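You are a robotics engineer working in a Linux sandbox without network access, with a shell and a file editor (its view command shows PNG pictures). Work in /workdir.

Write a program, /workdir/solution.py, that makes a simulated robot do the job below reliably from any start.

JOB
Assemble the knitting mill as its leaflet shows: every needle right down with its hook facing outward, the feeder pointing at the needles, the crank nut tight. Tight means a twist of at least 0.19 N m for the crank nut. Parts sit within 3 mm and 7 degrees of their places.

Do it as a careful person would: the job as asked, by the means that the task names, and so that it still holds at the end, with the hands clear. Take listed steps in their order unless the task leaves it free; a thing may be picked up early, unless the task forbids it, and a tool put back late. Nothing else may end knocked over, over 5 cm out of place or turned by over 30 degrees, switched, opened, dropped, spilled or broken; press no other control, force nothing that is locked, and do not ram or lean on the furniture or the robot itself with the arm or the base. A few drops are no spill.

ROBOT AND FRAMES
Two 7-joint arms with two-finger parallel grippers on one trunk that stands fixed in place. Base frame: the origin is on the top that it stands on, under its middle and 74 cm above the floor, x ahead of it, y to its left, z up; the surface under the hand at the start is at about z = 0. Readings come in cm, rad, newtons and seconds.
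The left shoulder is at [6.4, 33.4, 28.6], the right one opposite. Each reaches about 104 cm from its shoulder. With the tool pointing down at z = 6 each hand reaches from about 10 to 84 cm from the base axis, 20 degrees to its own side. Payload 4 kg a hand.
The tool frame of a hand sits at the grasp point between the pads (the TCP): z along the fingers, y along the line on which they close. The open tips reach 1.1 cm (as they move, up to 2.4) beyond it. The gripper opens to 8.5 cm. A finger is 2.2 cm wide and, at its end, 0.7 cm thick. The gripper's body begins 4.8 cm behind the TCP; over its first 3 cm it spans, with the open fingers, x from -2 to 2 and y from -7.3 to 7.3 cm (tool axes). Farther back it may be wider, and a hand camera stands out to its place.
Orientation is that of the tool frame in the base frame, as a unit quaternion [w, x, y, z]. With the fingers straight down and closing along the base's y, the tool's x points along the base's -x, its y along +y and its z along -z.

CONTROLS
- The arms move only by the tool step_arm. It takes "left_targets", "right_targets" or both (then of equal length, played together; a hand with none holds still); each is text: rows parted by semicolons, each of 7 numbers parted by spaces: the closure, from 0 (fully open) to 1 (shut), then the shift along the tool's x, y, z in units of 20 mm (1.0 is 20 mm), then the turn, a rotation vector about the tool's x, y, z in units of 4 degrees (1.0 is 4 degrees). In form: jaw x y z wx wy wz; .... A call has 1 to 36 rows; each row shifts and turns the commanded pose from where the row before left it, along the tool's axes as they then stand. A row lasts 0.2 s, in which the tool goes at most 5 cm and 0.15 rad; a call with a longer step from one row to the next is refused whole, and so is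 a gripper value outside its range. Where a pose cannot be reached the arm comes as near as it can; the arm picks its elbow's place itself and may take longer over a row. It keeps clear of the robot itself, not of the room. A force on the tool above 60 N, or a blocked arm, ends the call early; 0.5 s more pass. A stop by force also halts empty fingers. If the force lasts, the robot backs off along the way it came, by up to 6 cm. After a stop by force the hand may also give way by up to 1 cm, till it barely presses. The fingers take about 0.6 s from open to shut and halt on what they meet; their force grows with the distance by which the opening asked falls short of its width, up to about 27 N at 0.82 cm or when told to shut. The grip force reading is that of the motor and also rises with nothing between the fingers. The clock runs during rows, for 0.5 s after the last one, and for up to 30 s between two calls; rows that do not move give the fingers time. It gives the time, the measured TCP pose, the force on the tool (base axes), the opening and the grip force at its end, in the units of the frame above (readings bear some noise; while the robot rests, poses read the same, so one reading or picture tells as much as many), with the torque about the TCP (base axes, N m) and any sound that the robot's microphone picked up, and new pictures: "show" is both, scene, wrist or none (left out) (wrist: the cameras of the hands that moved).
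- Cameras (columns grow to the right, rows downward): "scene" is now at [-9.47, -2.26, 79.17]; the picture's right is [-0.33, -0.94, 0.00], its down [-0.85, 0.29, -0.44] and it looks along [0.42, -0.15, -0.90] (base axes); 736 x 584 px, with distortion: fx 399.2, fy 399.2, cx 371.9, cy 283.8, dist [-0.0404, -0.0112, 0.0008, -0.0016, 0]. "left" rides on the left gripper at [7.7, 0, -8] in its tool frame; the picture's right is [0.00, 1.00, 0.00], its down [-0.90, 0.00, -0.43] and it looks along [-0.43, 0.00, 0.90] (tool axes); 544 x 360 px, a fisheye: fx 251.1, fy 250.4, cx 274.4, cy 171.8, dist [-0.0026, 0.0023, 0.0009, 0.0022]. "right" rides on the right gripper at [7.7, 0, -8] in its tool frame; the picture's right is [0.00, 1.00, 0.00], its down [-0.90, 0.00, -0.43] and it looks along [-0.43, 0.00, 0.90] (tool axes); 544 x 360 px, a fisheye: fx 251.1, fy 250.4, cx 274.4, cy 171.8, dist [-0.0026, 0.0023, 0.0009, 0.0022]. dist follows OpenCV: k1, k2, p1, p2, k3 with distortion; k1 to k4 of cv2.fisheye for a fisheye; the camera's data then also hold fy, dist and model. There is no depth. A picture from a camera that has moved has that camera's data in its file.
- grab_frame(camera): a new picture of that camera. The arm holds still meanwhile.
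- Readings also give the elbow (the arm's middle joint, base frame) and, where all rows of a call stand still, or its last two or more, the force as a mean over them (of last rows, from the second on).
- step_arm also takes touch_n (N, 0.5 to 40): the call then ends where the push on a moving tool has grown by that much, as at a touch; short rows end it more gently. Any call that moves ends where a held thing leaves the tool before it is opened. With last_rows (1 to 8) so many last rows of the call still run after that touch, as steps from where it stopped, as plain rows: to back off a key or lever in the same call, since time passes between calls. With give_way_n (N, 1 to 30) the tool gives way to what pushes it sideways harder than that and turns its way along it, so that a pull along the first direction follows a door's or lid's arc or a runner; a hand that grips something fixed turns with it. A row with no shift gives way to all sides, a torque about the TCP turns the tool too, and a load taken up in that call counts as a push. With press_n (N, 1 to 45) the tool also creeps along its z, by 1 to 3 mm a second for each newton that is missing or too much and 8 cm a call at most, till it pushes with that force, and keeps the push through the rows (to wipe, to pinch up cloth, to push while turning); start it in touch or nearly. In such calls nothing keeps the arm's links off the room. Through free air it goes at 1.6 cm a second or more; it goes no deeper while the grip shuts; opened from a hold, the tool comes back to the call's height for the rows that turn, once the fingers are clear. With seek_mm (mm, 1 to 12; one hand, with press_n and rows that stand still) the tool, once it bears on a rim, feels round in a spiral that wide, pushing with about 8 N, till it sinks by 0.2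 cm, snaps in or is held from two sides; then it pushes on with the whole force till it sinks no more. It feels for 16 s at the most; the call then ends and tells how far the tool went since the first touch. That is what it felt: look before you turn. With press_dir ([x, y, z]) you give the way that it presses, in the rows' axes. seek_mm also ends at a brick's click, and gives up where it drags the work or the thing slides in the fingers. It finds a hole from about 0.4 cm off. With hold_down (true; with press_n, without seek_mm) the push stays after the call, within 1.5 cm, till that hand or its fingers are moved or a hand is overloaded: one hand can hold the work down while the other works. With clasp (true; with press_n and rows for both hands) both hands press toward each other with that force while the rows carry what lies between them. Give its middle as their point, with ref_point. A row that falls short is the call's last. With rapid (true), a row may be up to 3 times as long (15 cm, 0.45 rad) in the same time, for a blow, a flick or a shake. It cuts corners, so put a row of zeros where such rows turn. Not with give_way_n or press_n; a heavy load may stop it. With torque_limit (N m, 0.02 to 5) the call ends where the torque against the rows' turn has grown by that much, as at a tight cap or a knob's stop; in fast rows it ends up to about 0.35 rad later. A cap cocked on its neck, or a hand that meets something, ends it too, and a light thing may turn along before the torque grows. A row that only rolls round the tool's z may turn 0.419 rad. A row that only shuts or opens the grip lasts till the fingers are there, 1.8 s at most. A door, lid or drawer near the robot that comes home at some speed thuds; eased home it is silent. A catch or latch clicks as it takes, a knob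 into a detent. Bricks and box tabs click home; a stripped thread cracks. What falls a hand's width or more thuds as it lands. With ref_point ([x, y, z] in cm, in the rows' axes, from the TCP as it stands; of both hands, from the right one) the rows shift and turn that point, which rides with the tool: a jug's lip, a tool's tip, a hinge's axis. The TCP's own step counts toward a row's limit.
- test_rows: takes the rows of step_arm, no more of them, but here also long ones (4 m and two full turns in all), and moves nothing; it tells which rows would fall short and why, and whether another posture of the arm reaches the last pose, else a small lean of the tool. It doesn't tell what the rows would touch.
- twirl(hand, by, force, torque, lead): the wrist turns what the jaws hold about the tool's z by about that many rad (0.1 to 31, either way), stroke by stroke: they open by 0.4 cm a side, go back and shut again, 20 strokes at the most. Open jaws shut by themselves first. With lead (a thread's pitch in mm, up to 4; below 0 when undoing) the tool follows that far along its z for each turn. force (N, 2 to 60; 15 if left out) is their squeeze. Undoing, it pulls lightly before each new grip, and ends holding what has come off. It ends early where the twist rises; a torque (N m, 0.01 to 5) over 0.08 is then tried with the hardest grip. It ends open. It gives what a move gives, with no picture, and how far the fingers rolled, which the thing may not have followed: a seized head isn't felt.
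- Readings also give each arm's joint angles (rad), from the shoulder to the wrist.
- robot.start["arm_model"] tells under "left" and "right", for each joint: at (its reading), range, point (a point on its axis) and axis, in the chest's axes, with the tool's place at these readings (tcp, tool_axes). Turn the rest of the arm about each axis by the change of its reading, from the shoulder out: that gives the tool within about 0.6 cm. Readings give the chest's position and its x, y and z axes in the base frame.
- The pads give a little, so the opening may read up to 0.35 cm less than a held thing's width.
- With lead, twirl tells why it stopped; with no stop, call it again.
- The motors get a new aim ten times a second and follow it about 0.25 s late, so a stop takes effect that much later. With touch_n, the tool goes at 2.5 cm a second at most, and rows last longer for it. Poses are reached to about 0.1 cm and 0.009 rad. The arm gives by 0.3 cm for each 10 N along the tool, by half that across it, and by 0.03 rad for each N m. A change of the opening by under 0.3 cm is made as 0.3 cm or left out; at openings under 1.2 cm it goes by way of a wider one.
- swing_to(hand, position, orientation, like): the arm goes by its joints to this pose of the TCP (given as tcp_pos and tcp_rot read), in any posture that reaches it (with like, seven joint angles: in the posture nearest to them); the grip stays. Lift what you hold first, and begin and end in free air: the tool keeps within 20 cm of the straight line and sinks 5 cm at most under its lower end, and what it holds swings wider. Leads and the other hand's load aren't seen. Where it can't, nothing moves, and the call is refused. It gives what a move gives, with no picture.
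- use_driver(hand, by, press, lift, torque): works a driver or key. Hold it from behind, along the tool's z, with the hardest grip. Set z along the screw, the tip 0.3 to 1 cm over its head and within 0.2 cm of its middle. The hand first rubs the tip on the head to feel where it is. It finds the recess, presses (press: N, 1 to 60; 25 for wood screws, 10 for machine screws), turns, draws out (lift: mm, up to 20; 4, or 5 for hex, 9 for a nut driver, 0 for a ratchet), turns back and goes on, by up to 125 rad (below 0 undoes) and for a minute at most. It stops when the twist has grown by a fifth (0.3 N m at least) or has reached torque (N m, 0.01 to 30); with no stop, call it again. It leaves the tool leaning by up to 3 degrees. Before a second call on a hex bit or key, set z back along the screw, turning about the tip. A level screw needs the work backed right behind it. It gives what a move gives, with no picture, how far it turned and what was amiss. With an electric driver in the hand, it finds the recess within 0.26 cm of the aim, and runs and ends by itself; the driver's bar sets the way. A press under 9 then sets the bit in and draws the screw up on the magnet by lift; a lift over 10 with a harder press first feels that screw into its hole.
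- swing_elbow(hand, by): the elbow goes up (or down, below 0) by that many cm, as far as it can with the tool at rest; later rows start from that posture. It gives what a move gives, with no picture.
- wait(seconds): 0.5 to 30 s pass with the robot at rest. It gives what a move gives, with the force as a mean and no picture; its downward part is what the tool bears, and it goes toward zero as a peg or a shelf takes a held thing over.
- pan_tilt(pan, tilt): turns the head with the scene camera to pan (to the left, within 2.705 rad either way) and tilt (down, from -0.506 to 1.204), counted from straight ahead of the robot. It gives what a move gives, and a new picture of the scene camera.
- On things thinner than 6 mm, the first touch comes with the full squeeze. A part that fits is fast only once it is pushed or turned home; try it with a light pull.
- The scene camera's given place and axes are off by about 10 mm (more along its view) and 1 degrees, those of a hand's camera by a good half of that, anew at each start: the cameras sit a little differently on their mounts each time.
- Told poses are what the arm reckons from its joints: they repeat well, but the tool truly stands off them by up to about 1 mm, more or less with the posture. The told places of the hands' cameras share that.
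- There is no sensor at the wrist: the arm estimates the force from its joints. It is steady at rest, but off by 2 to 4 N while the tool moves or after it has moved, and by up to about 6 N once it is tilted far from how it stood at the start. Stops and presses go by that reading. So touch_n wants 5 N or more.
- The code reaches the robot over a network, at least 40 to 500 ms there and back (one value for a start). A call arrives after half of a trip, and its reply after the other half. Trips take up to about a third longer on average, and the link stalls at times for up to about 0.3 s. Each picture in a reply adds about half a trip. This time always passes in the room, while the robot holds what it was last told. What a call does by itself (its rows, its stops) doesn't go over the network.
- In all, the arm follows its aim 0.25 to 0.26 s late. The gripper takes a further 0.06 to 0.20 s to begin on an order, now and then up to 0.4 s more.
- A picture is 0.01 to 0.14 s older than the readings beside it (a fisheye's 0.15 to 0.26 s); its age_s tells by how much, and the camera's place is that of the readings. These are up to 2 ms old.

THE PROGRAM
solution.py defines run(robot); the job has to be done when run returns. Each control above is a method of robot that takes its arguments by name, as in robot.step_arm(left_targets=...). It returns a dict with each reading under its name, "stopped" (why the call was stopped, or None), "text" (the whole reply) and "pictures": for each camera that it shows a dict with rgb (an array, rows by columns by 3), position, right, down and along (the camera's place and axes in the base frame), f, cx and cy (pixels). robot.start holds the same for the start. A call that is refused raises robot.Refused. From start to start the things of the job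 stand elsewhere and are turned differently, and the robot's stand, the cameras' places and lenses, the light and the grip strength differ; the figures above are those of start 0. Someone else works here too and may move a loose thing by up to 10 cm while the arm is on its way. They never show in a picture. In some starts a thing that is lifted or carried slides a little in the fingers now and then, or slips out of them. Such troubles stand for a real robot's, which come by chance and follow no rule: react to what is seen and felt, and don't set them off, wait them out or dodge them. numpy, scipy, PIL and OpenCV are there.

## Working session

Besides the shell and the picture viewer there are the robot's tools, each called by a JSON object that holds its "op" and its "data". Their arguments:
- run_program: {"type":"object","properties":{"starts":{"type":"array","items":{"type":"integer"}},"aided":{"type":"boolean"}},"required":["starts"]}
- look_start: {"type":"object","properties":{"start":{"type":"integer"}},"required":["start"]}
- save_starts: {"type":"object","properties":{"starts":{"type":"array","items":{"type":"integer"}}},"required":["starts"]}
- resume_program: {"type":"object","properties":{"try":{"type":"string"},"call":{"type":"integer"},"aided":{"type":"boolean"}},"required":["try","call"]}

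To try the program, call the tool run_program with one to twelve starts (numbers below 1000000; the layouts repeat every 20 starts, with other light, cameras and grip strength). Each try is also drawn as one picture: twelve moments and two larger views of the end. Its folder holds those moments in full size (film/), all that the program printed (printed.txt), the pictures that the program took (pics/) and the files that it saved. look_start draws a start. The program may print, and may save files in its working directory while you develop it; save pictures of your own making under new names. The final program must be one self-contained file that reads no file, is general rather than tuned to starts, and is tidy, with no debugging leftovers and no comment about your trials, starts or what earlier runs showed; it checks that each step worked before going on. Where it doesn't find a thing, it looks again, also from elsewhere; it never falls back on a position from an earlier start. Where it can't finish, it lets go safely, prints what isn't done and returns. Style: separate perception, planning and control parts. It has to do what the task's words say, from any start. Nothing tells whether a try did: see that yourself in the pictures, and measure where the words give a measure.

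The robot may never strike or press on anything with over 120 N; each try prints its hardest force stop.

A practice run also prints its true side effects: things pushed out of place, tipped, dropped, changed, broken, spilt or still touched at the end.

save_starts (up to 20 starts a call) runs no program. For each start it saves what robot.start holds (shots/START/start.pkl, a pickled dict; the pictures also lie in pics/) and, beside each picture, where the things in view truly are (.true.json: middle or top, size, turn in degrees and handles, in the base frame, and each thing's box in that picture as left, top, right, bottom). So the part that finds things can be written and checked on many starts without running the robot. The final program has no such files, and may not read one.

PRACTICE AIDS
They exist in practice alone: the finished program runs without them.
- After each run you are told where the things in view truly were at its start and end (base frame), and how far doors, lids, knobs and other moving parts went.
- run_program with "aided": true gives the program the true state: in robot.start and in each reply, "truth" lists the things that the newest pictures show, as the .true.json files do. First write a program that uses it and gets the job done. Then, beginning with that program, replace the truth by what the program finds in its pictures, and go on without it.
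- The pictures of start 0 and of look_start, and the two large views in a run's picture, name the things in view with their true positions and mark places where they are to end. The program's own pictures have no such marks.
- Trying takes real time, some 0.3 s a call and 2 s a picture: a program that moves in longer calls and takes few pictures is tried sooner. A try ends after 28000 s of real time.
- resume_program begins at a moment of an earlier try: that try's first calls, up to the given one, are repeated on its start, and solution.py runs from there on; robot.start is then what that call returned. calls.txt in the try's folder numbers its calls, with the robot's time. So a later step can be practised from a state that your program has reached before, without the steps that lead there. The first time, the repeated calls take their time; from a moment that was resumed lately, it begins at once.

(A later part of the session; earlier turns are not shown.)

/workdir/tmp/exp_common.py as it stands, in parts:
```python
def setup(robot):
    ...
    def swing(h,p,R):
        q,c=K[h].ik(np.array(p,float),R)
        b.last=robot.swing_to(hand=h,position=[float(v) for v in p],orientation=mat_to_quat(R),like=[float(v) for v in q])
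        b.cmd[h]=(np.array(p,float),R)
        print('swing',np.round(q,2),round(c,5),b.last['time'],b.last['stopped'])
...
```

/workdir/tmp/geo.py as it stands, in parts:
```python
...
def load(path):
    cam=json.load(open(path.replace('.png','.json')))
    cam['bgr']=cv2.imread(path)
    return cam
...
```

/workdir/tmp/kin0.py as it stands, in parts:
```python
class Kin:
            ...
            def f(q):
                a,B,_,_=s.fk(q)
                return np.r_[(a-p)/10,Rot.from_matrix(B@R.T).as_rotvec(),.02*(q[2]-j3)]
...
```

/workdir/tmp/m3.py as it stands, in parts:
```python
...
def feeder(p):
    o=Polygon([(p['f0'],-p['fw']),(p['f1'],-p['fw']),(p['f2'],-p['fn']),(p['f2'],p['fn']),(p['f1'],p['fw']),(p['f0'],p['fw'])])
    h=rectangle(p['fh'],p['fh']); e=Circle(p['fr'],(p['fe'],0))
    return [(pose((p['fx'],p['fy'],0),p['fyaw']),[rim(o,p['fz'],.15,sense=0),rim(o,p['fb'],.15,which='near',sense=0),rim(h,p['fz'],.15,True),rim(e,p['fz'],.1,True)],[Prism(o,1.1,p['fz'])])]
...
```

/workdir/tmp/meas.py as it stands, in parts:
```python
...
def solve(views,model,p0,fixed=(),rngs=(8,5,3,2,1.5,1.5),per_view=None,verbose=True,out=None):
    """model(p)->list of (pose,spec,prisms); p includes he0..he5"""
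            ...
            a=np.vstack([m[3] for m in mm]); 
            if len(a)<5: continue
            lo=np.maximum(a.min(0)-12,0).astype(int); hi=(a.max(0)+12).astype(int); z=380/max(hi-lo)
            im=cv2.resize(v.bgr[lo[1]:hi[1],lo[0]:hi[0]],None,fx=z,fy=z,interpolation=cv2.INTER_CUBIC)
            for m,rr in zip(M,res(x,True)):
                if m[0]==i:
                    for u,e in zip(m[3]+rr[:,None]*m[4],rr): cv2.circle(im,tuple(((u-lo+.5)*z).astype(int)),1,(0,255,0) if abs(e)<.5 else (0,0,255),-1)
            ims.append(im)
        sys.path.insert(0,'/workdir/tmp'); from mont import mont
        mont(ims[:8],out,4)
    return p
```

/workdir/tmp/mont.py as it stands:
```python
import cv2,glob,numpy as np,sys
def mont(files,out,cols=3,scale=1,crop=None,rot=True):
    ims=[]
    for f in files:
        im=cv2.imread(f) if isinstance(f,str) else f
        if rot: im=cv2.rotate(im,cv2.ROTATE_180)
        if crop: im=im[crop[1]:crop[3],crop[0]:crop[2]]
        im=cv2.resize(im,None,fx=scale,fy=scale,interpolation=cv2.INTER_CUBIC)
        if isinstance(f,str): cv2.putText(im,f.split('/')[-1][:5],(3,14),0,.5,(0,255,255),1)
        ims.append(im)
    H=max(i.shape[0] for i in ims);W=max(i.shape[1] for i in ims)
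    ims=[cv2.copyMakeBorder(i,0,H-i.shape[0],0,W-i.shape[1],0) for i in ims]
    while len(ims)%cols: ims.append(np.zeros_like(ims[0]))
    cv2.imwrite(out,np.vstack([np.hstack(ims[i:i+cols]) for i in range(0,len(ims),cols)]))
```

```bash
cd /workdir && cat > src/a_geometry.py <<'E'
"""Assembles the knitting mill in the leaflet's order: cam ring, needle cylinder, crank, crank
nut, twelve needles, feeder mast, yarn feeder.

Parts are found by their colour and then measured by fitting their edges in the hand cameras'
pictures. A held part and its seat are measured in one picture, so that the arm's own errors drop
out; the last centimetres go by touch. Each step is checked before the next one begins.
"""
from collections import namedtuple
from functools import cached_property, lru_cache
from itertools import product

import cv2
import numpy as np
from scipy.ndimage import gaussian_filter1d
from scipy.optimize import least_squares
from scipy.spatial.transform import Rotation

# ======================================================================================
# Geometry. Lengths are in cm, angles in degrees, poses are 4 x 4 matrices.
# ======================================================================================

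UP = np.array([0.0, 0.0, 1.0])


def pose(position=(0, 0, 0), yaw=0.0):
    c, s = np.cos(np.radians(yaw)), np.sin(np.radians(yaw))
    x, y, z = position
    return np.array([[c, -s, 0, x], [s, c, 0, y], [0, 0, 1, z], [0, 0, 0, 1.0]])


def shift(x=0.0, y=0.0, z=0.0):
    return pose((x, y, z))


def twist(step):
    """The pose given by a shift (three numbers) and a rotation vector (three more)."""
    result = np.eye(4)
    result[:3, :3] = cv2.Rodrigues(np.radians(np.asarray(step[3:6], float)))[0]
    result[:3, 3] = step[:3]
    return result


def turn(x=0.0, y=0.0, z=0.0):
    return twist([0, 0, 0, x, y, z])


def untwist(frame):
    return np.r_[frame[:3, 3], np.degrees(Rotation.from_matrix(frame[:3, :3]).as_rotvec())]


def inverse(frame):
    result = np.eye(4)
    result[:3, :3] = frame[:3, :3].T
    result[:3, 3] = -frame[:3, :3].T @ frame[:3, 3]
    return result


def apply(frame, points):
    return np.asarray(points, float) @ frame[:3, :3].T + frame[:3, 3]


def from_axes(axes, position):
    """The pose with these three, not quite square, axes."""
    left, _, right = np.linalg.svd(np.array(axes, float).T)
    result = pose(position)
    result[:3, :3] = left @ right
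    return result


def yaw_of(frame):
    return np.degrees(np.arctan2(frame[1, 0] - frame[0, 1], frame[0, 0] + frame[1, 1]))


def tilt_of(frame):
    return np.degrees(np.arccos(np.clip(frame[2, 2], -1, 1)))


def wrap(angle, period=360.0):
    return (angle + period / 2) % period - period / 2


def unit(vectors):
    vectors = np.asarray(vectors, float)
    return vectors / np.maximum(np.linalg.norm(vectors, axis=-1, keepdims=True), 1e-12)


def distance(a, b):
    return float(np.linalg.norm(a[:3, 3] - b[:3, 3]))


def angle_between(a, b):
    return float(np.linalg.norm(untwist(inverse(a) @ b)[3:]))


def at_height(xy, z):
    return np.c_[xy, np.broadcast_to(z, len(xy))]


class Circle:
    def __init__(self, radius, centre=(0, 0)):
        self.radius, self.centre = radius, np.array(centre, float)

    def depth(self, xy):
        """How far points lie inside the outline."""
        return self.radius - np.linalg.norm(xy - self.centre, axis=-1)

    def points_at(self, angles):
        normals = np.c_[np.cos(angles), np.sin(angles)]
        return self.centre + self.radius * normals, normals

    def samples(self, spacing):
        """Points on the outline and their outward normals."""
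        count = max(8, int(round(2 * np.pi * self.radius / spacing / 4)) * 4)
        return self.points_at((np.arange(count) + 0.5) * 2 * np.pi / count)

    def contour(self, spacing):
        return self.samples(spacing)[0]

    def flanks(self, eye):
        """Where the outline's wall ends as seen from an eye."""
        away = eye[:2] - self.centre
        span = np.arccos(min(1.0, self.radius / max(np.linalg.norm(away), 1e-6)))
        return self.points_at(np.arctan2(away[1], away[0]) + np.array([-span, span]))[0]


class Polygon:
    """A convex outline, counterclockwise."""

    def __init__(self, corners):
        self.corners = np.array(corners, float)
        self.sides = np.roll(self.corners, -1, 0) - self.corners
        self.lengths = np.linalg.norm(self.sides, axis=1)
        self.normals = unit(self.sides[:, ::-1] * [1, -1])
        self.offsets = (self.normals * self.corners).sum(1)
        self.centre = self.corners.mean(0)
        self.radius = np.linalg.norm(self.corners - self.centre, axis=1).max()

    def depth(self, xy):
        return (self.offsets - xy @ self.normals.T).min(-1)

    def samples(self, spacing):
        counts = np.maximum(2, np.round(self.lengths / spacing)).astype(int)
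        spare = np.minimum(0.33, 0.8 * spacing / self.lengths)
        along = np.concatenate([np.linspace(s, 1 - s, n) for s, n in zip(spare, counts)])
        side = np.repeat(np.arange(len(counts)), counts)
        return self.corners[side] + along[:, None] * self.sides[side], self.normals[side]

    def contour(self, spacing):
        return np.vstack([self.corners, self.samples(spacing)[0]])

    def flanks(self, eye):
        facing = self.normals @ eye[:2] > self.offsets
        return self.corners[facing != np.roll(facing, 1)]


def rectangle(length, width, centre=(0, 0), yaw=0.0):
    corners = np.array([[-1, -1], [1, -1], [1, 1], [-1, 1]]) * [length / 2, width / 2]
    return Polygon(corners @ pose(yaw=yaw)[:2, :2].T + centre)


def square(side, centre=(0, 0)):
    return rectangle(side, side, centre)


class Prism:
    """An outline drawn up from one height to another, with holes right through."""

    def __init__(self, outline, bottom, top, holes=()):
        self.outline, self.bottom, self.top, self.holes = outline, bottom, top, holes

    def depth(self, points):
        """How far points lie inside; outside it is negative and no more than the true gap."""
        depth = np.minimum(points[..., 2] - self.bottom, self.top - points[..., 2])
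        depth = np.minimum(depth, self.outline.depth(points[..., :2]))
        for hole in self.holes:
            depth = np.minimum(depth, -hole.depth(points[..., :2]))
        return depth

    def hides(self, points, eye, margin):
        """Whether the lines of sight from the points to the eye come within a margin of it."""
        sight = eye - points
        slope = np.where(np.abs(sight[:, 2]) < 1e-9, 1e-9, sight[:, 2])
        levels = np.array([[self.bottom - margin], [self.top + margin]])
        slab = np.sort((levels - points[:, 2]) / slope, axis=0)
        flat = np.maximum((sight[:, :2] ** 2).sum(1), 1e-9)
        offset = self.outline.centre - points[:, :2]
        nearest = (offset * sight[:, :2]).sum(1) / flat
        chord = nearest ** 2 - ((offset ** 2).sum(1) - (self.outline.radius + 0.3) ** 2) / flat
        half = np.sqrt(np.maximum(chord, 0))
        first = np.maximum(np.maximum(slab[0], nearest - half), 0)
        last = np.minimum(np.minimum(slab[1], nearest + half), 1)
        crossing = first < last
        hidden = np.zeros(len(points), bool)
        if crossing.any():
            steps = np.linspace(first[crossing], last[crossing], 18)[1:-1, :, None]
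            trail = points[crossing] + steps * sight[crossing]
            hidden[crossing] = (self.depth(trail) > -margin).any(0)
        return hidden

    def edges(self, eye, spacing):
        """Points on the rims and flanks that an eye can tell apart, and their directions."""
        height = self.top - self.bottom
        for outline, outward in [(self.outline, 1)] + [(hole, -1) for hole in self.holes]:
            xy, normals = outline.samples(spacing)
            along = at_height(normals[:, ::-1] * [-1, 1], 0)
            for z, upward in ((self.top, 1), (self.bottom, -1)):
                points = at_height(xy, z)
                wall = outward * height * (unit(eye - points)[:, :2] * normals).sum(1) / spacing
                distinct = (wall > 0.7) | ((wall < 0.1) & (upward * (eye[2] - z) > 0))
                yield points[distinct], along[distinct]
        for xy in self.outline.flanks(eye):
            sight = unit(eye - [*xy, self.bottom + height / 2])
            count = int(height * np.hypot(sight[0], sight[1]) / spacing)
            levels = np.linspace(self.bottom, self.top, count + 1)[1:-1]
            yield at_height(np.tile(xy, (len(levels), 1)), levels), np.tile(UP, (len(levels), 1))

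    def surface(self, spacing):
        """Points on its walls."""
        xy = np.vstack([outline.contour(spacing) for outline in (self.outline, *self.holes)])
        levels = np.linspace(self.bottom, self.top, 2 + int((self.top - self.bottom) / spacing))
        return np.vstack([at_height(xy, z) for z in levels])


E
cat > src/b_kit.py <<'E'
# ======================================================================================
# The kit. A part's frame lies on its underside, with z up as the part stands in the mill.
# ======================================================================================

Pinch = namedtuple("Pinch", "frame width bite effort")
Body = namedtuple("Body", "part place")
DOWN = turn(y=180)


def pinch(point, closing, width, bite, effort=0.0):
    """Where the pads take a part from above: the middle of their contact, the direction in which
    they close, the part's width there, how far the tips reach past, and how unwelcome it is."""
    return Pinch(pose(point, closing - 90) @ DOWN, width, bite, effort)


def wall_pinches(radius, z, width, bite):
    return [pinch(apply(turn(z=angle), [radius, 0, z]), angle, width, bite)
            for angle in range(0, 360, 30)]


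class Part:
    """A rigid shape. Marks are outlines seen on it, each with its height; period is the turn
    about z after which it looks the same."""

    def __init__(self, name, solids, marks=(), colour=None, period=360, pinches=(), grain=0.6):
        self.name, self.solids, self.marks = name, solids, marks
        self.colour, self.period, self.pinches = colour, period, pinches
        self.cloud = np.vstack([solid.surface(grain) for solid in solids])
        self.middle = (self.cloud.min(0) + self.cloud.max(0)) / 2
        self.radius = np.linalg.norm(self.cloud - self.middle, axis=1).max()

    def depth(self, points):
        return np.max([solid.depth(points) for solid in self.solids], axis=0)

    def hides(self, points, eye, margin):
        sight = unit(eye - points)
        near = np.linalg.norm(np.cross(self.middle - points, sight), axis=1) < self.radius + 0.3
        hidden = np.zeros(len(points), bool)
        if near.any():
            hidden[near] = np.any([s.hides(points[near], eye, margin) for s in self.solids], axis=0)
        return hidden

    def edges(self, eye, spacing):
        found = [edge for solid in self.solids for edge in solid.edges(eye, spacing)]
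        for outline, z in self.marks:
            xy, normals = outline.samples(spacing)
            found.append((at_height(xy, z), at_height(normals[:, ::-1] * [-1, 1], 0)))
        return [np.vstack(column) for column in zip(*found)]


BOARD_TOP = 1.1
BASE_HEIGHT = 3.2
SLOT_ANGLES = range(0, 360, 30)
SLOTS = [turn(z=angle) @ shift(4.8, 0, 2.1) for angle in SLOT_ANGLES]
RACK_HOLES = [pose((x, y, 0), -90) for x in (-6.75, -2.25, 2.25, 6.75) for y in (-5, 0, 5)]

# The base's frame lies on its top, in the middle of the disc, with the mast's socket toward +y.
SOCKET_PLACE = shift(0, 9.2)
SHAFT_PLACE = shift(0, -12.8)
SOCKET = Part("socket", [Prism(square(2.35), 0, 1.8, [square(1.3)])])
SHAFT = Part("crank shaft", [Prism(Circle(0.88), 0, 0.85), Prism(square(1.0), 0.85, 1.9),
                             Prism(Circle(0.3), 1.9, 3.4)])
BASE = Part("base", [Prism(rectangle(15, 27, (0, -2.4)), -BASE_HEIGHT, 0),
                     Prism(Circle(5.78), 0, 0.4),
                     Prism(square(5.3), 0.4, 2.4, [Circle(2.0)])], colour="cream", grain=1.0)
RING = Part("cam ring", [Prism(Circle(6.8), 0, 2.6, [Circle(5.85)])],
            colour="teal", period=0, pinches=wall_pinches(6.28, 1.8, 1.05, 0.85))
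CYLINDER = Part("needle cylinder", [Prism(Circle(5.67), 0, 5.6, [Circle(3.9)]),
                                    Prism(Circle(3.95), 0, 2.0, [square(5.35)])],
                marks=[(rectangle(0.97, 0.67, slot[:2, 3], yaw_of(slot)), 5.6) for slot in SLOTS],
                colour="pink", period=90, pinches=wall_pinches(4.71, 4.4, 1.93, 1.2))
CRANK = Part("crank", [Prism(rectangle(6.39, 2.13, (2.045, 0)), 0, 1.2, [square(1.14)]),
                       Prism(Circle(0.78, (4.48, 0)), 1.2, 3.8)],
             colour="teal", pinches=[pinch((0.2, 0, 0.75), 90, 2.13, 0.45)])
NUT = Part("crank nut", [Prism(Circle(1.21), 0, 1.5, [Circle(0.33)])], colour="brass", period=0,
           pinches=[pinch((0, 0, 0.95), angle, 2.4, 0.55) for angle in range(0, 180, 30)])
NEEDLE = Part("needle", [Prism(rectangle(0.9, 0.6), 0, 7.75)], grain=0.5,
              pinches=[pinch((0, 0, 6.3), 90, 0.6, 1.4), pinch((0, 0, 6.6), 0, 0.9, 1.2, 2.0)])
MAST = Part("feeder mast", [Prism(square(1.2), 0, 8.55), Prism(square(0.8), 8.55, 9.7)], period=90,
            pinches=[pinch((0, 0, 7.0), angle, 1.2, 1.5) for angle in (0, 90)])
FEEDER = Part("yarn feeder", [Prism(Polygon([(-1.07, -1.07), (1.05, -1.07), (3.16, -0.37),
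                                             (3.16, 0.37), (1.05, 1.07), (-1.07, 1.07)]),
                                    0, 1.2, [square(0.92), Circle(0.24, (2.4, 0))])],
              colour="red", pinches=[pinch((0, 0, 0.75), 90, 2.14, 0.45)])
RACK = Part("needle rack", [Prism(rectangle(17.5, 14), 0, 2.0)], colour="wood", period=180,
            grain=1.0)
HOLDER = Part("mast holder", [Prism(square(2.4), 0, 1.6)], colour="wood", period=90)

# The base stands between stops on a board. The leaflet leans back behind the board, and the hands
# keep to the room above the board; all of this is given in the base's frame.
BOARD = Part("board", [Prism(rectangle(34.6, 80.6, (1.5, -3.2)), -4.3, -BASE_HEIGHT)], grain=4)
STOPS = Part("stops", [Prism(square(3.4, (x, y)), -BASE_HEIGHT, -2.0)
                       for x in (-6.7, 6.7) for y in (-15.1, 10.3)], grain=1.0)
TABLE = Part("table", [Prism(rectangle(80, 120), -8, -4.3)], grain=10)
LEAFLET = Part("leaflet", [Prism(rectangle(6, 52, (3, 0)), 0, 33)], grain=4)
LEAFLET_PLACE = shift(20.8, -6, -4.3) @ turn(y=23)
BOUNDS = Part("bounds", [Prism(rectangle(10, 130, (44, 0)), -5, 90),
                         Prism(rectangle(100, 10, (0, -64)), -5, 90)], grain=15)

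# The robot's own columns, in its frame.
TRUNK = Part("trunk", [Prism(Circle(5.0, (6, side * 33)), 0, 20) for side in (1, -1)]
             + [Prism(Circle(7.0, (6, side * 33)), 20, 35) for side in (1, -1)]
             + [Prism(rectangle(22, 9, (-2, 0)), 0, 16), Prism(square(12, (-5, 0)), 16, 85)],
             grain=2)


def tip_reach(opening):
    """How far the fingertips reach beyond the TCP."""
    return np.sqrt(5.75 ** 2 - (opening / 2 - 0.57) ** 2) - 3.3


@lru_cache(maxsize=None)
def fingers(opening):
    """The fingers and their links in the tool frame."""
    tip, inner = tip_reach(opening), opening / 2
    solids = [Prism(rectangle(4, 2 * min(inner + 4.6, 7.3)), -4.8, max(tip - 5.8, -4.7)),
              Prism(rectangle(4, 12.4 + 0.26 * opening), -10, -4.8)]
    steps = ((2.2, 0.7, 0.9, 0), (2.2, 1.2, 3.9, 0.9), (2.8, 3.1, 6.0, 3.9))
    for side, (width, thickness, back, front) in product((1, -1), steps):
        outline = rectangle(width, thickness, (0, side * (inner + thickness / 2)))
        solids.append(Prism(outline, tip - back, tip - front))
    return Part("fingers", solids, grain=0.8)


WRIST = Part("wrist", [Prism(Circle(4.7), -36, -9), Prism(rectangle(17, 5, (2, 0)), -12.5, -7.3)],
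             grain=1.5)


E
cat > src/c_perception.py <<'E'
# ======================================================================================
# Perception
# ======================================================================================

Fit = namedtuple("Fit", "place quality count")

# Hue from, hue to, least and greatest saturation, least brightness.
COLOURS = {"teal": (165, 200, 0.36, 1.0, 0.07), "pink": (322, 357, 0.24, 0.8, 0.12),
           "red": (355, 375, 0.5, 1.0, 0.15), "brass": (30, 56, 0.58, 1.0, 0.13),
           "wood": (26, 54, 0.23, 0.6, 0.25), "cream": (0, 360, 0.0, 0.24, 0.68)}

# How far a fit may go from its guess: along x, y, z in cm, about x, y, z in degrees.
FREE = (1.0, 1.0, 1.0, 8.0, 8.0, 15.0)
LEVEL = (1.0, 1.0, 0.3, 0.02, 0.02, 15.0)
FLAT = (1.0, 1.0, 0.01, 0.02, 0.02, 15.0)


class View:
    """A picture with its camera. For a hand camera, tool and opening tell where the hand was."""

    def __init__(self, picture, correction=np.eye(4), tool=None, opening=None):
        self.picture, self.tool, self.opening = picture, tool, opening
        self.told = from_axes([picture[key] for key in ("right", "down", "along")],
                              picture["position"])
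        self.camera = self.told @ correction
        self.rgb = np.ascontiguousarray(picture["rgb"], np.float32) / 255
        self.light = self.rgb ** 2.2
        self.fisheye = picture["model"] == "fisheye"
        self.focal = np.array([picture["f"], picture["fy"]])
        self.centre = np.array([picture["cx"], picture["cy"]])

    @property
    def eye(self):
        return self.camera[:3, 3]

    def scale(self, point):
        """Pixels to the cm at a point."""
        return self.focal[0] / np.linalg.norm(point - self.eye)

    def project(self, points):
        local, k = apply(inverse(self.camera), points), self.picture["dist"]
        if self.fisheye:
            off_axis = np.maximum(np.linalg.norm(local[..., :2], axis=-1, keepdims=True), 1e-9)
            angle = np.arctan2(off_axis, local[..., 2:])
            flat = local[..., :2] / off_axis * angle * np.polyval([*k[::-1], 1], angle ** 2)
        else:
            flat = local[..., :2] / np.maximum(local[..., 2:], 1e-6)
            spread = np.minimum((flat ** 2).sum(-1, keepdims=True), 2)
            flat = flat * np.polyval([k[4], k[1], k[0], 1], spread)
        return self.centre + self.focal * flat

    def gradients(self, points):
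        """How the points' pixels change as they move along x, y and z."""
        pixels = self.project(points)
        return np.stack([self.project(points + step) - pixels for step in np.eye(3) / 100], -1) * 100

    def ray(self, pixel):
        flat = (np.asarray(pixel) - self.centre) / self.focal
        angle = max(np.linalg.norm(flat), 1e-9)
        forward = angle / np.tan(angle) if self.fisheye else 1.0
        return self.camera[:3, :3] @ unit([*flat, forward])

    def shows(self, points, bodies):
        """Which points lie in the picture with none of the bodies, nor the hand, in front."""
        pixels = self.project(points)
        shown = np.all((pixels > 8) & (pixels < np.array(self.rgb.shape[1::-1]) - 9), axis=1)
        shown &= np.linalg.norm((pixels - self.centre) / self.focal, axis=1) < 1.03
        screens = [(body, -0.03) for body in bodies]
        if self.tool is not None:
            screens.insert(0, (Body(fingers(round(self.opening, 1)), self.tool), 0.12))
        for (part, place), margin in screens:
            back = inverse(place)
            shown[shown] = ~part.hides(apply(back, points[shown]), apply(back, self.eye), margin)
        return shown

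    def edges(self, part, place, others):
        """The visible edges of a part: points in its frame, their pixels and the normals there."""
        spacing = 3.5 / self.scale(apply(place, part.middle))
        local, along = part.edges(apply(inverse(place), self.eye), spacing)
        shown = self.shows(apply(place, local), [Body(part, place), *others])
        return local[shown], along[shown]

    def normals(self, place, local, along):
        """The pixels of edge points and the directions across the edges there."""
        pixels = self.project(apply(place, local))
        ahead = self.project(apply(place, local + along / 100))
        return pixels, unit(ahead - pixels)[:, ::-1] * [1, -1]

    @cached_property
    def hsv(self):
        return cv2.cvtColor(cv2.GaussianBlur(self.rgb, (0, 0), 0.6), cv2.COLOR_RGB2HSV)

    def mask(self, colour):
        first, last, least, greatest, darkest = COLOURS[colour]
        hue, saturation, value = cv2.split(self.hsv)
        if colour == "cream":
            darkest *= np.percentile(value, 99)
        return (((hue - first) % 360 <= last - first) & (saturation >= least)
                & (saturation <= greatest) & (value > darkest))

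    @cached_property
    def structure(self):
        soft = cv2.GaussianBlur(self.rgb, (0, 0), 0.9)
        across, down = (cv2.Sobel(soft, -1, *order) / 8 for order in ((1, 0), (0, 1)))
        return np.dstack([(a * b).sum(2) for a, b in ((across, across), (across, down), (down, down))])

    def edginess(self, pixels, normals):
        """From 0 to 1, how much the picture looks like edges with these normals at the pixels."""
        xx, xy, yy = cv2.split(cv2.remap(self.structure, pixels.astype(np.float32), None,
                                         cv2.INTER_LINEAR))
        x, y = normals.T.astype(np.float32)
        across = np.maximum(xx * x * x + 2 * xy * x * y + yy * y * y, 0)
        strength = np.maximum(np.sqrt(across) - 1.5 * np.sqrt(np.maximum(xx + yy - across, 0)), 0)
        return strength / (strength + 0.025)

    def edge_offsets(self, pixels, normals, reach):
        """How far along their normals the picture's edges lie from the pixels (nan for none).
        Only in linear light does the steepest place lie on the true edge."""
        steps = np.arange(-reach - 1.5, reach + 1.51, 0.25)
        line = pixels[:, None] + steps[None, :, None] * normals[:, None]
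        aside = 0.7 * normals[:, None, ::-1] * [1, -1]
        profile = sum(cv2.remap(self.light, (line + side).astype(np.float32), None, cv2.INTER_CUBIC)
                      for side in (aside, -aside)) / 2
        slope = 4 * np.linalg.norm(gaussian_filter1d(profile, 2.4, 1, 1, mode="nearest"), axis=2)
        contrast = slope / np.sqrt(np.maximum(profile.mean(2), 0) + 0.01)
        before, middle, after = slope[:, :-2], slope[:, 1:-1], slope[:, 2:]
        peaks = (middle >= after) & (middle > before) & (contrast[:, 1:-1] > 0.022)
        nearness = np.exp(-0.5 * (steps[1:-1] / reach) ** 2) * (np.abs(steps[1:-1]) <= reach)
        merit = peaks * np.sqrt(contrast[:, 1:-1]) * nearness
        best = np.arange(len(pixels)), merit.argmax(1)
        bend = np.minimum(before[best] - 2 * middle[best] + after[best], -1e-9)
        offsets = steps[1:-1][best[1]] + 0.125 * (before[best] - after[best]) / bend
        return np.where(merit[best] > 0, offsets, np.nan)


def fit(views, part, guess, others, slack=FLAT, axes=None, reaches=(4, 2.5, 1.5, 1.5)):
    """Moves a part until its edges lie on those in the pictures. The slack is given along and
    about axes, by default the robot's at the part's middle. The quality is the share of its
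    visible edge points that then lie on an edge."""
    axes = pose(apply(guess, part.middle)) if axes is None else axes
    stiffness = np.diag((0.8 / np.array(slack)) ** 2)
    step, place, quality, count = np.zeros(6), guess, 0.0, 0
    for round_, reach in enumerate(reaches):
        if round_ in (0, 2):
            edges = [(view, *view.edges(part, place, others)) for view in views]
            count = sum(len(local) for _, local, _ in edges)
        if count < 6:
            return Fit(guess, 0.0, count)
        slopes, offsets = [], []
        for view, local, along in (edge for edge in edges if len(edge[1])):
            pixels, normals = view.normals(place, local, along)
            points = apply(place, local)
            pull = np.einsum("ni,nij->nj", normals, view.gradients(points)) @ axes[:3, :3]
            slopes.append(np.c_[pull, np.radians(np.cross(apply(inverse(axes), points), pull))])
            offsets.append(view.edge_offsets(pixels, normals, reach))
        slopes, offsets = np.vstack(slopes), np.concatenate(offsets)
        slopes, offsets = slopes[np.isfinite(offsets)], offsets[np.isfinite(offsets)]
        change = np.zeros(6)
        for scale in np.geomspace(reach, reach / 4, 8):
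            weighted = slopes.T / (1 + ((offsets - slopes @ change) / scale) ** 2)
            change = np.linalg.solve(weighted @ slopes + stiffness,
                                     weighted @ offsets - stiffness @ step)
        step = step + change
        place = axes @ twist(step) @ inverse(axes) @ guess
        quality = np.sum(np.abs(offsets - slopes @ change) < 0.7) / count
    return Fit(place, quality, count)


def search(view, part, guess, others, radius, yaws=(0,)):
    """The place, within a radius and turned by one of the yaws, that best matches the edges in the
    picture, and its score."""
    middle = apply(guess, part.middle)
    ticks = np.linspace(-radius, radius, 2 * int(np.ceil(radius * view.scale(middle) / 1.6)) + 1)
    grid = np.array([xy for xy in product(ticks, ticks) if np.hypot(*xy) <= radius * 1.01])
    best = 0.0, guess
    for yaw in yaws:
        place = pose(middle, yaw) @ pose(-middle) @ guess
        local, along = view.edges(part, place, others)
        if len(local) < 6:
            continue
        sparse = slice(None, None, 1 + len(local) // 200)
        local, along = local[sparse], along[sparse]
        pixels, normals = view.normals(place, local, along)
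        moves = view.gradients(apply(place, local))[:, :, :2]
        spots = pixels + (grid @ moves.reshape(-1, 2).T).reshape(len(grid), -1, 2)
        scores = view.edginess(spots, normals).sum(1) / (len(local) + 5)
        if scores.max() > best[0]:
            best = scores.max(), shift(*grid[scores.argmax()]) @ place
    return best[1], best[0]


E
```

```text
(no output)
```

```bash
cd /workdir && cat >> src/c_perception.py <<'E'
def yaws_to_try(view, part, place):
    step = np.degrees(3.5 / (part.radius * view.scale(apply(place, part.middle))))
    return np.arange(0, max(part.period, 1), np.clip(step, 3, 15))


def colour_share(view, part, place, others):
    """The share of the part's visible bulk that has its colour in the picture."""
    points = apply(place, part.solids[0].surface(part.radius / 10))
    points = points[view.shows(points, [Body(part, place), *others])]
    mask = cv2.dilate(view.mask(part.colour).astype(np.uint8), np.ones((3, 3)))
    columns, rows = np.round(view.project(points)).astype(int).T
    return mask[rows, columns].sum() / max(len(points), 1)


class Scene:
    """Where the base and the other things are believed to be."""

    def __init__(self):
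        self.base = None
        self.things = {}

    def fixtures(self):
        if self.base is None:
            return {}
        places = {TABLE: np.eye(4), BOARD: np.eye(4), STOPS: np.eye(4), BASE: np.eye(4),
                  SOCKET: SOCKET_PLACE, SHAFT: SHAFT_PLACE, LEAFLET: LEAFLET_PLACE}
        return {part.name: Body(part, self.base @ place) for part, place in places.items()}

    def bodies(self, *without):
        known = {**self.fixtures(), **self.things}
        return [body for name, body in known.items() if name not in without]

    def screens(self, *without):
        """The bodies that can hide something from a camera."""
        return self.bodies(TABLE.name, BOARD.name, *without)

    def floor(self, point, *without):
        """The height of the flat top under a point."""
        tops = [0.0 if self.base else BOARD_TOP for _ in [0]] if self.base is None else []
        for part, place in self.bodies(*without):
            slab = part.solids[0]
            if part in (TABLE, BOARD, BASE, RACK) and (
                    part is TABLE or slab.outline.depth(apply(inverse(place), point)[:2]) > 0):
                tops.append(place[2, 3] + slab.top)
        return max(tops, default=BOARD_TOP)


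E
python3 - <<'E'
import re
s=open('/workdir/src/c_perception.py').read()
a=s.index('    def floor(self'); 
s=s[:a]+'''    def floor(self, point, *without):
        """The height of the flat top under a point."""
        tops = [place[2, 3] + part.solids[0].top for part, place in self.bodies(*without)
                if part is TABLE or part in (BOARD, BASE, RACK)
                and part.solids[0].outline.depth(apply(inverse(place), point)[:2]) > 0]
        return max(tops, default=BOARD_TOP)


def guesses(view, part, scene, name):
    """Rough places for a part, from the patches of its colour that have about its size."""
    mask = cv2.morphologyEx(view.mask(part.colour).astype(np.uint8), cv2.MORPH_CLOSE, np.ones((3, 3)))
    _, _, stats, centres = cv2.connectedComponentsWithStats(mask)
    rise = part.middle[2] - part.cloud[:, 2].min()
    for centre, area in zip(centres[1:], stats[1:, cv2.CC_STAT_AREA]):
        ray = view.ray(centre)
        if area < 12 or ray[2] > -0.3:
            continue
        middle = view.eye + ray * (BOARD_TOP + rise - view.eye[2]) / ray[2]
        middle += ray * (scene.floor(middle, name) + rise - middle[2]) / ray[2]
        guess = pose(middle - part.middle)
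        outline = cv2.convexHull(view.project(apply(guess, part.cloud)).astype(np.float32))
        behind = [body for body in scene.bodies() if body.part is LEAFLET]
        if 0.1 < area / cv2.contourArea(outline) < 1.6 and view.shows(middle[None], behind)[0]:
            yield guess


def measure(view, part, guess, scene, name, radius):
    """Fits a loose part that lies within a radius of the guess, turned any way."""
    others = scene.screens(name)
    yaws = yaws_to_try(view, part, guess)
    if part is CYLINDER:
        guess, radius = search(view, part, guess, others, radius, yaws[::6])[0], 0.4
    guess, _ = search(view, part, guess, others, radius, yaws)
    return fit([view], part, guess, others, LEVEL)


def find(view, part, scene, name=None):
    """All places in the picture where the part may be, the best first."""
    name = name or part.name
    fits = [measure(view, part, guess, scene, name, 0.8 + 0.25 * part.radius)
            for guess in guesses(view, part, scene, name)]
    return sorted((found for found in fits if found.quality > 0.3
                   and colour_share(view, part, found.place, scene.screens(name)) > 0.6),
                  key=lambda found: -found.quality)


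'''
open('/workdir/src/c_perception.py','w').write(s)
E
cat > tmp/dev.py <<'E'
import sys,glob,json,pickle,time
sys.path.insert(0,'/workdir/tmp')
for _f in sorted(glob.glob('/workdir/src/[a-f]_*.py')): exec(compile(open(_f).read(),_f,'exec'))
from mont import mont
np.set_printoptions(precision=2,suppress=True,linewidth=160)
MOUNT=from_axes([[0,1,0],[-.9026,0,-.4305],[-.4305,0,.9026]],[7.7,0,-8])
def load_view(f,corr=np.eye(4),opening=8.5):
    c=json.load(open(f.replace('.png','.json'))); c['rgb']=cv2.imread(f)[...,::-1]
    v=View(c,corr)
    if v.fisheye: v.tool=v.told@inverse(MOUNT); v.opening=opening
    return v
def overlay(view,items,zoom=2,box=None):
    im=cv2.resize(np.ascontiguousarray(view.picture['rgb'][...,::-1]),None,fx=zoom,fy=zoom,interpolation=cv2.INTER_CUBIC); allp=[]
    for part,place,others in items:
        l,a=view.edges(part,place,others)
        if not len(l): continue
        p,n=view.normals(place,l,a); o=view.edge_offsets(p,n,1.5); allp.append(p)
        for u,e in zip(p,o): cv2.circle(im,tuple(np.round((u+.5)*zoom-.5).astype(int)),1,(0,255,0) if abs(e)<.7 else (0,0,255) if np.isfinite(e) else (255,0,255),-1)
    if box and allp:
        p=np.vstack(allp); c=(p.min(0)+p.max(0))/2*zoom
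        im=cv2.getRectSubPix(im,(box,box),tuple(np.round(c)+.5))
    return im
def show(p): return '(%.2f %.2f %.2f yaw %.1f tilt %.1f)'%(*p[:3,3],yaw_of(p),tilt_of(p))
def truth(s):
    T={}
    for c in ('scene','left','right'):
        for t in json.load(open(f'/workdir/shots/{s}/pics/000_{c}.true.json'))['things']: T.setdefault(t['name'],t)
    m=T['feeder mast']['centre']; T['disc']=np.array([m[0]-13.9,m[1]-3,4.3]); return T
E
cat > tmp/t1.py <<'E'
exec(open('/workdir/tmp/dev.py').read())
ims=[]
for s in range(20):
    T=truth(s); v=load_view(f'shots/{s}/pics/000_scene.png'); sc=Scene(); t=time.time()
    r=find(v,BASE,sc); out=f'{s} {time.time()-t:.1f}s base '+' '.join(f'{np.round(f.place[:3,3]-T["disc"],1)} {yaw_of(f.place):.0f} q{f.quality:.2f}' for f in r)
    if r:
        sc.base=r[0].place; items=[(BASE,sc.base,[])]
        for p in (RACK,HOLDER,RING,CYLINDER,CRANK,NUT,FEEDER):
            r=find(v,p,sc); out+=f' | {p.name[-5:]} '+','.join(f'{f.quality:.2f}' for f in r)
            items+=[(p,f.place,sc.screens()) for f in r[:1]]
        if s in (0,5): ims.append(overlay(v,items,2)[300:900,250:1150])
    print(out,f'{time.time()-t:.1f}s')
mont(ims,'tmp/v007.png',2,1,rot=False)
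E
python3 tmp/t1.py
```

```text
0 2.2s base [-0.5  1.3  0.8] 0 q0.77 |  rack 0.85 | older 0.89,0.87 |  ring 0.91 | inder 0.62 | crank 0.90 | k nut 0.86 | eeder 0.85 2.9s
1 1.9s base  1.9s
2 1.2s base  1.2s
3 0.5s base  0.5s
4 1.4s base  1.4s
5 0.5s base  0.5s
6 1.0s base  1.0s
7 1.0s base  1.0s
8 1.7s base  1.7s
9 1.4s base [ 1.5 -1.7 -0.4] -0 q0.81 |  rack 0.82 | older 0.92,0.82,0.50 |  ring 0.91 | inder 0.66 | crank 0.86 | k nut 0.86 | eeder 0.96 2.0s
10 1.3s base  1.3s
11 1.2s base [48.4 11.3  0. ] -86 q0.48 [ 47.6 -24.8  -0.1] -107 q0.47 |  rack 0.65 | older 0.93,0.87,0.75,0.67 |  ring 0.94 | inder 0.68 | crank 0.84 | k nut 0.93 | eeder 0.87 1.6s
12 1.0s base  1.0s
13 0.4s base  0.4s
14 1.1s base  1.1s
15 1.2s base  1.2s
16 2.1s base  2.1s
17 0.9s base  0.9s
18 1.0s base [45.4 -7.5 -0. ] -96 q0.50 |  rack 0.91,0.54 | older 0.89,0.83,0.83,0.75 |  ring 0.96 | inder 0.90 | crank 0.86 | k nut  | eeder 0.95 1.8s
19 0.5s base  0.5s
```

```bash
cd /workdir && cat > tmp/t2.py <<'E'
exec(open('/workdir/tmp/dev.py').read())
ims=[]
for s in (1,2,3,5,12,19):
    T=truth(s); v=load_view(f'shots/{s}/pics/000_scene.png'); sc=Scene()
    m=v.mask('cream'); im=(v.rgb[...,::-1]*255).astype(np.uint8); im[m]=(0,200,255)
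    ims.append(cv2.resize(im,None,fx=.6,fy=.6))
    for g in guesses(v,BASE,sc,'base'):
        if distance(g,pose(T['disc']))<10:
            f=measure(v,BASE,g,sc,'base',5); print(s,show(g),T['disc'],show(f.place),f.quality,colour_share(v,BASE,f.place,[]))
mont(ims,'tmp/v008.png',3,1,rot=False)
E
python3 tmp/t2.py
```

```text
1 (26.66 2.96 4.30 yaw 0.0 tilt 0.0) [27.1  3.6  4.3] (26.91 3.87 5.00 yaw 0.1 tilt 0.0) 0.7984790874524715 0.6
2 (33.69 3.96 4.30 yaw 0.0 tilt 0.0) [32.1  3.6  4.3] (34.26 4.86 4.09 yaw -0.4 tilt 0.0) 0.8047619047619048 0.5739130434782609
3 (29.62 4.15 4.30 yaw 0.0 tilt 0.0) [32.1  3.6  4.3] (30.49 5.27 3.82 yaw 0.4 tilt 0.0) 0.7264957264957265 0.4782608695652174
5 (31.75 18.02 4.30 yaw 0.0 tilt 0.0) [32.1 18.6  4.3] (31.69 18.99 4.29 yaw -2.0 tilt 0.0) 0.6086956521739131 0.5337837837837838
12 (31.00 -2.53 4.30 yaw 0.0 tilt 0.0) [32.1 -1.4  4.3] (32.04 -1.87 3.33 yaw -0.5 tilt 0.0) 0.7958333333333333 0.48695652173913045
19 (31.80 -3.28 4.30 yaw 0.0 tilt 0.0) [32.1 -1.4  4.3] (33.05 -2.50 3.06 yaw -0.4 tilt 0.0) 0.7695652173913043 0.45217391304347826
```

View /workdir/tmp/v008.png

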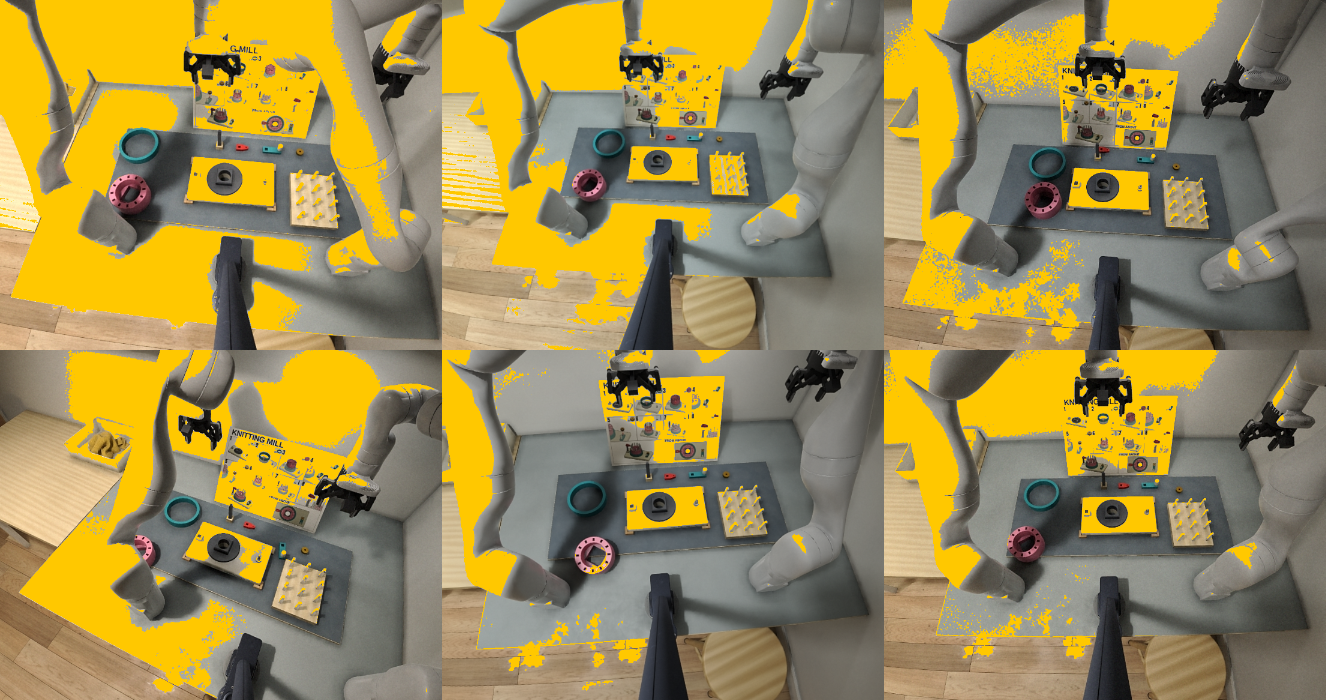

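```bash
cd /workdir && cat tmp/right2.json | head -c 600; cat > tmp/t3.py <<'E'
exec(open('/workdir/tmp/dev.py').read())
import re
p=json.load(open('tmp/right2.json')); corr=twist([p[f'he{j}'] for j in range(6)])
fs=sorted(glob.glob('runs/008_start2/pics/*.png'))[5:18]
D=[[0,0],[.07,0],[-.07,0],[.14,0],[-.14,0],[.22,0],[-.22,0],[0,.07],[0,-.07],[0,.14],[0,-.14],[0,.22],[0,-.22]]
M=[[.03,.05,17.94],[.06,.05,18.7],[-.05,.06,18.67],[.15,-.08,18.83],[-.1,.03,17.91],[.22,.03,18.85],[-.21,.05,17.86],[.06,.07,18.81],[-.11,-.07,18.7],[.1,.17,18.82],[-.08,-.14,18.74],[.02,.16,18.82],[-.01,-.19,18.8]]
t=np.array([32.11,-1.11,0]); R=[]
for f,d,m in zip(fs,D,M):
    v=load_view(f,corr,.6); g=pose((32,3.69,4.9),0)
    oth=[Body(NEEDLE,v.tool@shift(z=8.4)@DOWN)]
    g,_=search(v,CYLINDER,g,oth,.5); r=fit([v],CYLINDER,g,oth,FREE)
    true_tool=pose((32,3.69,4.9),0)@inverse(r.place)@v.tool
    c=t+[*d,m[2]]
    rot=lambda T:untwist(inverse(pose((0,0,0),-90)@DOWN)@T)[3:]
    R.append(np.r_[np.array(m)+t-c,v.tool[:3,3]-c,true_tool[:3,3]-c,rot(v.tool),rot(true_tool)])
    print(R[-1][:2],R[-1][3:6],R[-1][6:9],R[-1][9:12],R[-1][12:],round(r.quality,2))
np.set_printoptions(precision=3); R=np.array(R); print(R.std(0)); print((R[:,3:6]-R[:,6:9]).std(0),(R[:,:3]-R[:,6:9]).std(0),(R[:,9:12]-R[:,12:]).std(0))
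cv2.imwrite('tmp/v009.png',overlay(v,[(CYLINDER,r.place,oth)],4,760))
E
python3 tmp/t3.py
```

```text
{"x": 32.0266481214534, "y": 3.6908008646764365, "yaw": 0.047715404547710054, "rd": 5.78, "zd": 4.714385099930271, "sy": 9.2, "si": 1.3, "so": 2.35, "hub": 5.3, "bore": 2.0, "dt": 0.4, "hs": 1.4, "hh": 2.0, "he0": -0.3025125892048416, "he1": 0.040032833621142294, "he2": -0.5251738747839854, "he3": -0.05625747078475923, "he4": 0.10679353663027681, "he5": -0.13264096932036218, "fx": 45.99390813492356, "fy": -0.3157210596420784, "fyaw": -89.96475561483757, "f0": -1.0657996919279933, "f1": 1.049884932498786, "f2": 3.1623171534048793, "fw": 1.0702800874590852, "fn": 0.36652341989199483, "fh": 0.922[0.03 0.05] [ 0.01  0.12 -0.07] [-0.07  0.16  0.01] [ 0.09  0.39 -0.22] [0.   0.51 0.72] 0.78
[-0.01  0.05] [-0.    0.11 -0.06] [-0.04  0.17 -0.  ] [ 0.09  0.36 -0.22] [0.27 0.59 0.48] 0.81
[0.02 0.06] [ 0.01  0.12 -0.08] [-0.    0.21  0.01] [-0.4  -0.14  0.28] [-0.22 -0.13  0.51] 0.8
[ 0.01 -0.08] [-0.03 -0.01 -0.1 ] [-0.01  0.1  -0.01] [ 0.05  0.23 -0.08] [0.31 0.21 0.15] 0.82
[0.04 0.03] [-0.    0.1  -0.06] [ 0.04  0.19 -0.  ] [ 0.03  0.22 -0.11] [ 0.05  0.36 -0.18] 0.83
[0.   0.03] [-0.01  0.11 -0.1 ] [ 0.04  0.18 -0.02] [ 0.04  0.25 -0.09] [ 0.26  0.42 -0.21] 0.81
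[0.01 0.05] [ 0.    0.07 -0.08] [ 0.06  0.23 -0.01] [-0.06 -0.2  -0.1 ] [-0.17 -0.29 -0.15] 0.81
[0.06 0.  ] [ 0.02  0.08 -0.07] [0.07 0.19 0.01] [-0.02 -0.24 -0.09] [-0.24 -0.27 -0.16] 0.81
[-0.11  0.  ] [-0.13  0.05 -0.08] [-0.08  0.17 -0.  ] [-0.04  0.3   0.39] [-0.23  0.31  0.32] 0.81
[0.1  0.03] [ 0.06  0.09 -0.06] [ 0.11  0.19 -0.01] [-0.11 -0.12 -0.16] [-0.39  0.09 -0.24] 0.79
[-0.08  0.  ] [-0.09  0.07 -0.09] [-0.07  0.21  0.01] [-0.04  0.39 -0.17] [-0.31  0.28 -0.24] 0.81
[ 0.02 -0.06] [-0.    0.02 -0.06] [0.06 0.13 0.01] [-0.19 -0.06 -0.15] [-0.44  0.03 -0.24] 0.81
[-0.01  0.03] [-0.03  0.1  -0.06] [-0.01  0.24  0.02] [-0.13  0.25  0.14] [-0.48  0.11  0.04] 0.81
[0.052 0.041 0.    0.046 0.037 0.015 0.059 0.036 0.011 0.128 0.229 0.185 0.264 0.272 0.327]
[0.039 0.03  0.014] [0.037 0.028 0.011] [0.209 0.119 0.328]
```

View /workdir/tmp/v009.png

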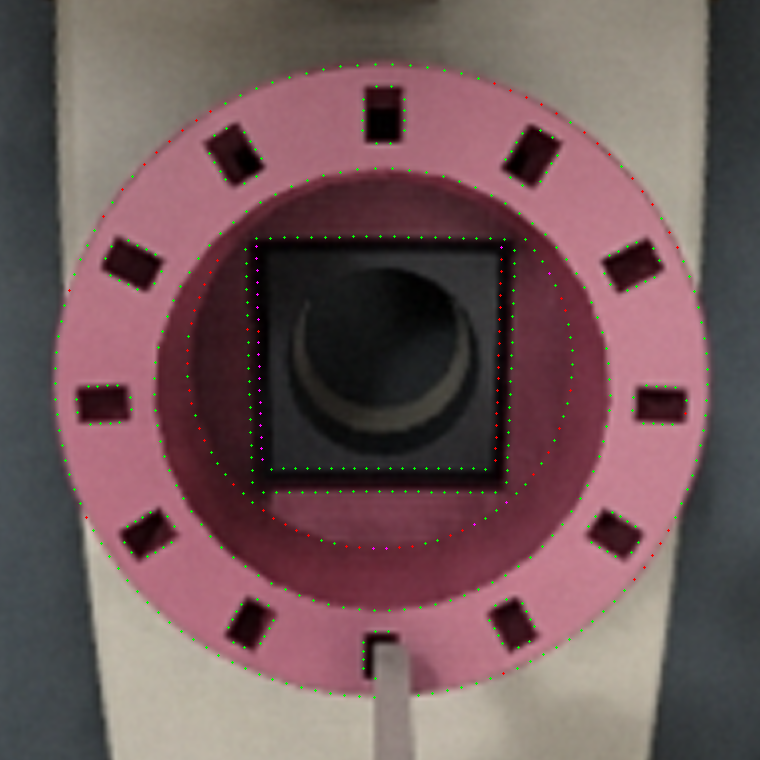

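```bash
cd /workdir
cat > tmp/t4.py <<'E'
exec(open('/workdir/tmp/dev.py').read())
np.set_printoptions(precision=3)
for side in ('left','right'):
    R=[]
    for s in range(20):
        st=pickle.load(open(f'shots/{s}/start.pkl','rb')); m=st['arm_model'][side]
        chest=from_axes(st['chest axes'],st['chest position']); tool=chest@from_axes(m['tool_axes'],m['tcp'])
        cam=View(st['pictures'][side]).told
        t2=tool.copy(); t2[:3,3]=st[side+'_tcp_pos']
        R.append(np.r_[untwist(inverse(tool)@cam@inverse(MOUNT)),untwist(inverse(t2)@cam@inverse(MOUNT))[:3],st['chest position']])
    R=np.array(R); print(side,R.mean(0),'\n',R.std(0))
E
python3 tmp/t4.py
```

```text
left [-0.043 -0.024 -0.059  0.    -0.005 -0.005 -0.043 -0.021 -0.067  0.002  0.003 28.583] 
 [0.055 0.072 0.024 0.052 0.039 0.041 0.054 0.071 0.02  0.01  0.013 0.009]
right [ 0.059  0.004  0.084 -0.001 -0.002 -0.006  0.059  0.007  0.076  0.002  0.003 28.583] 
 [0.088 0.059 0.046 0.051 0.037 0.04  0.083 0.059 0.047 0.01  0.013 0.009]
```

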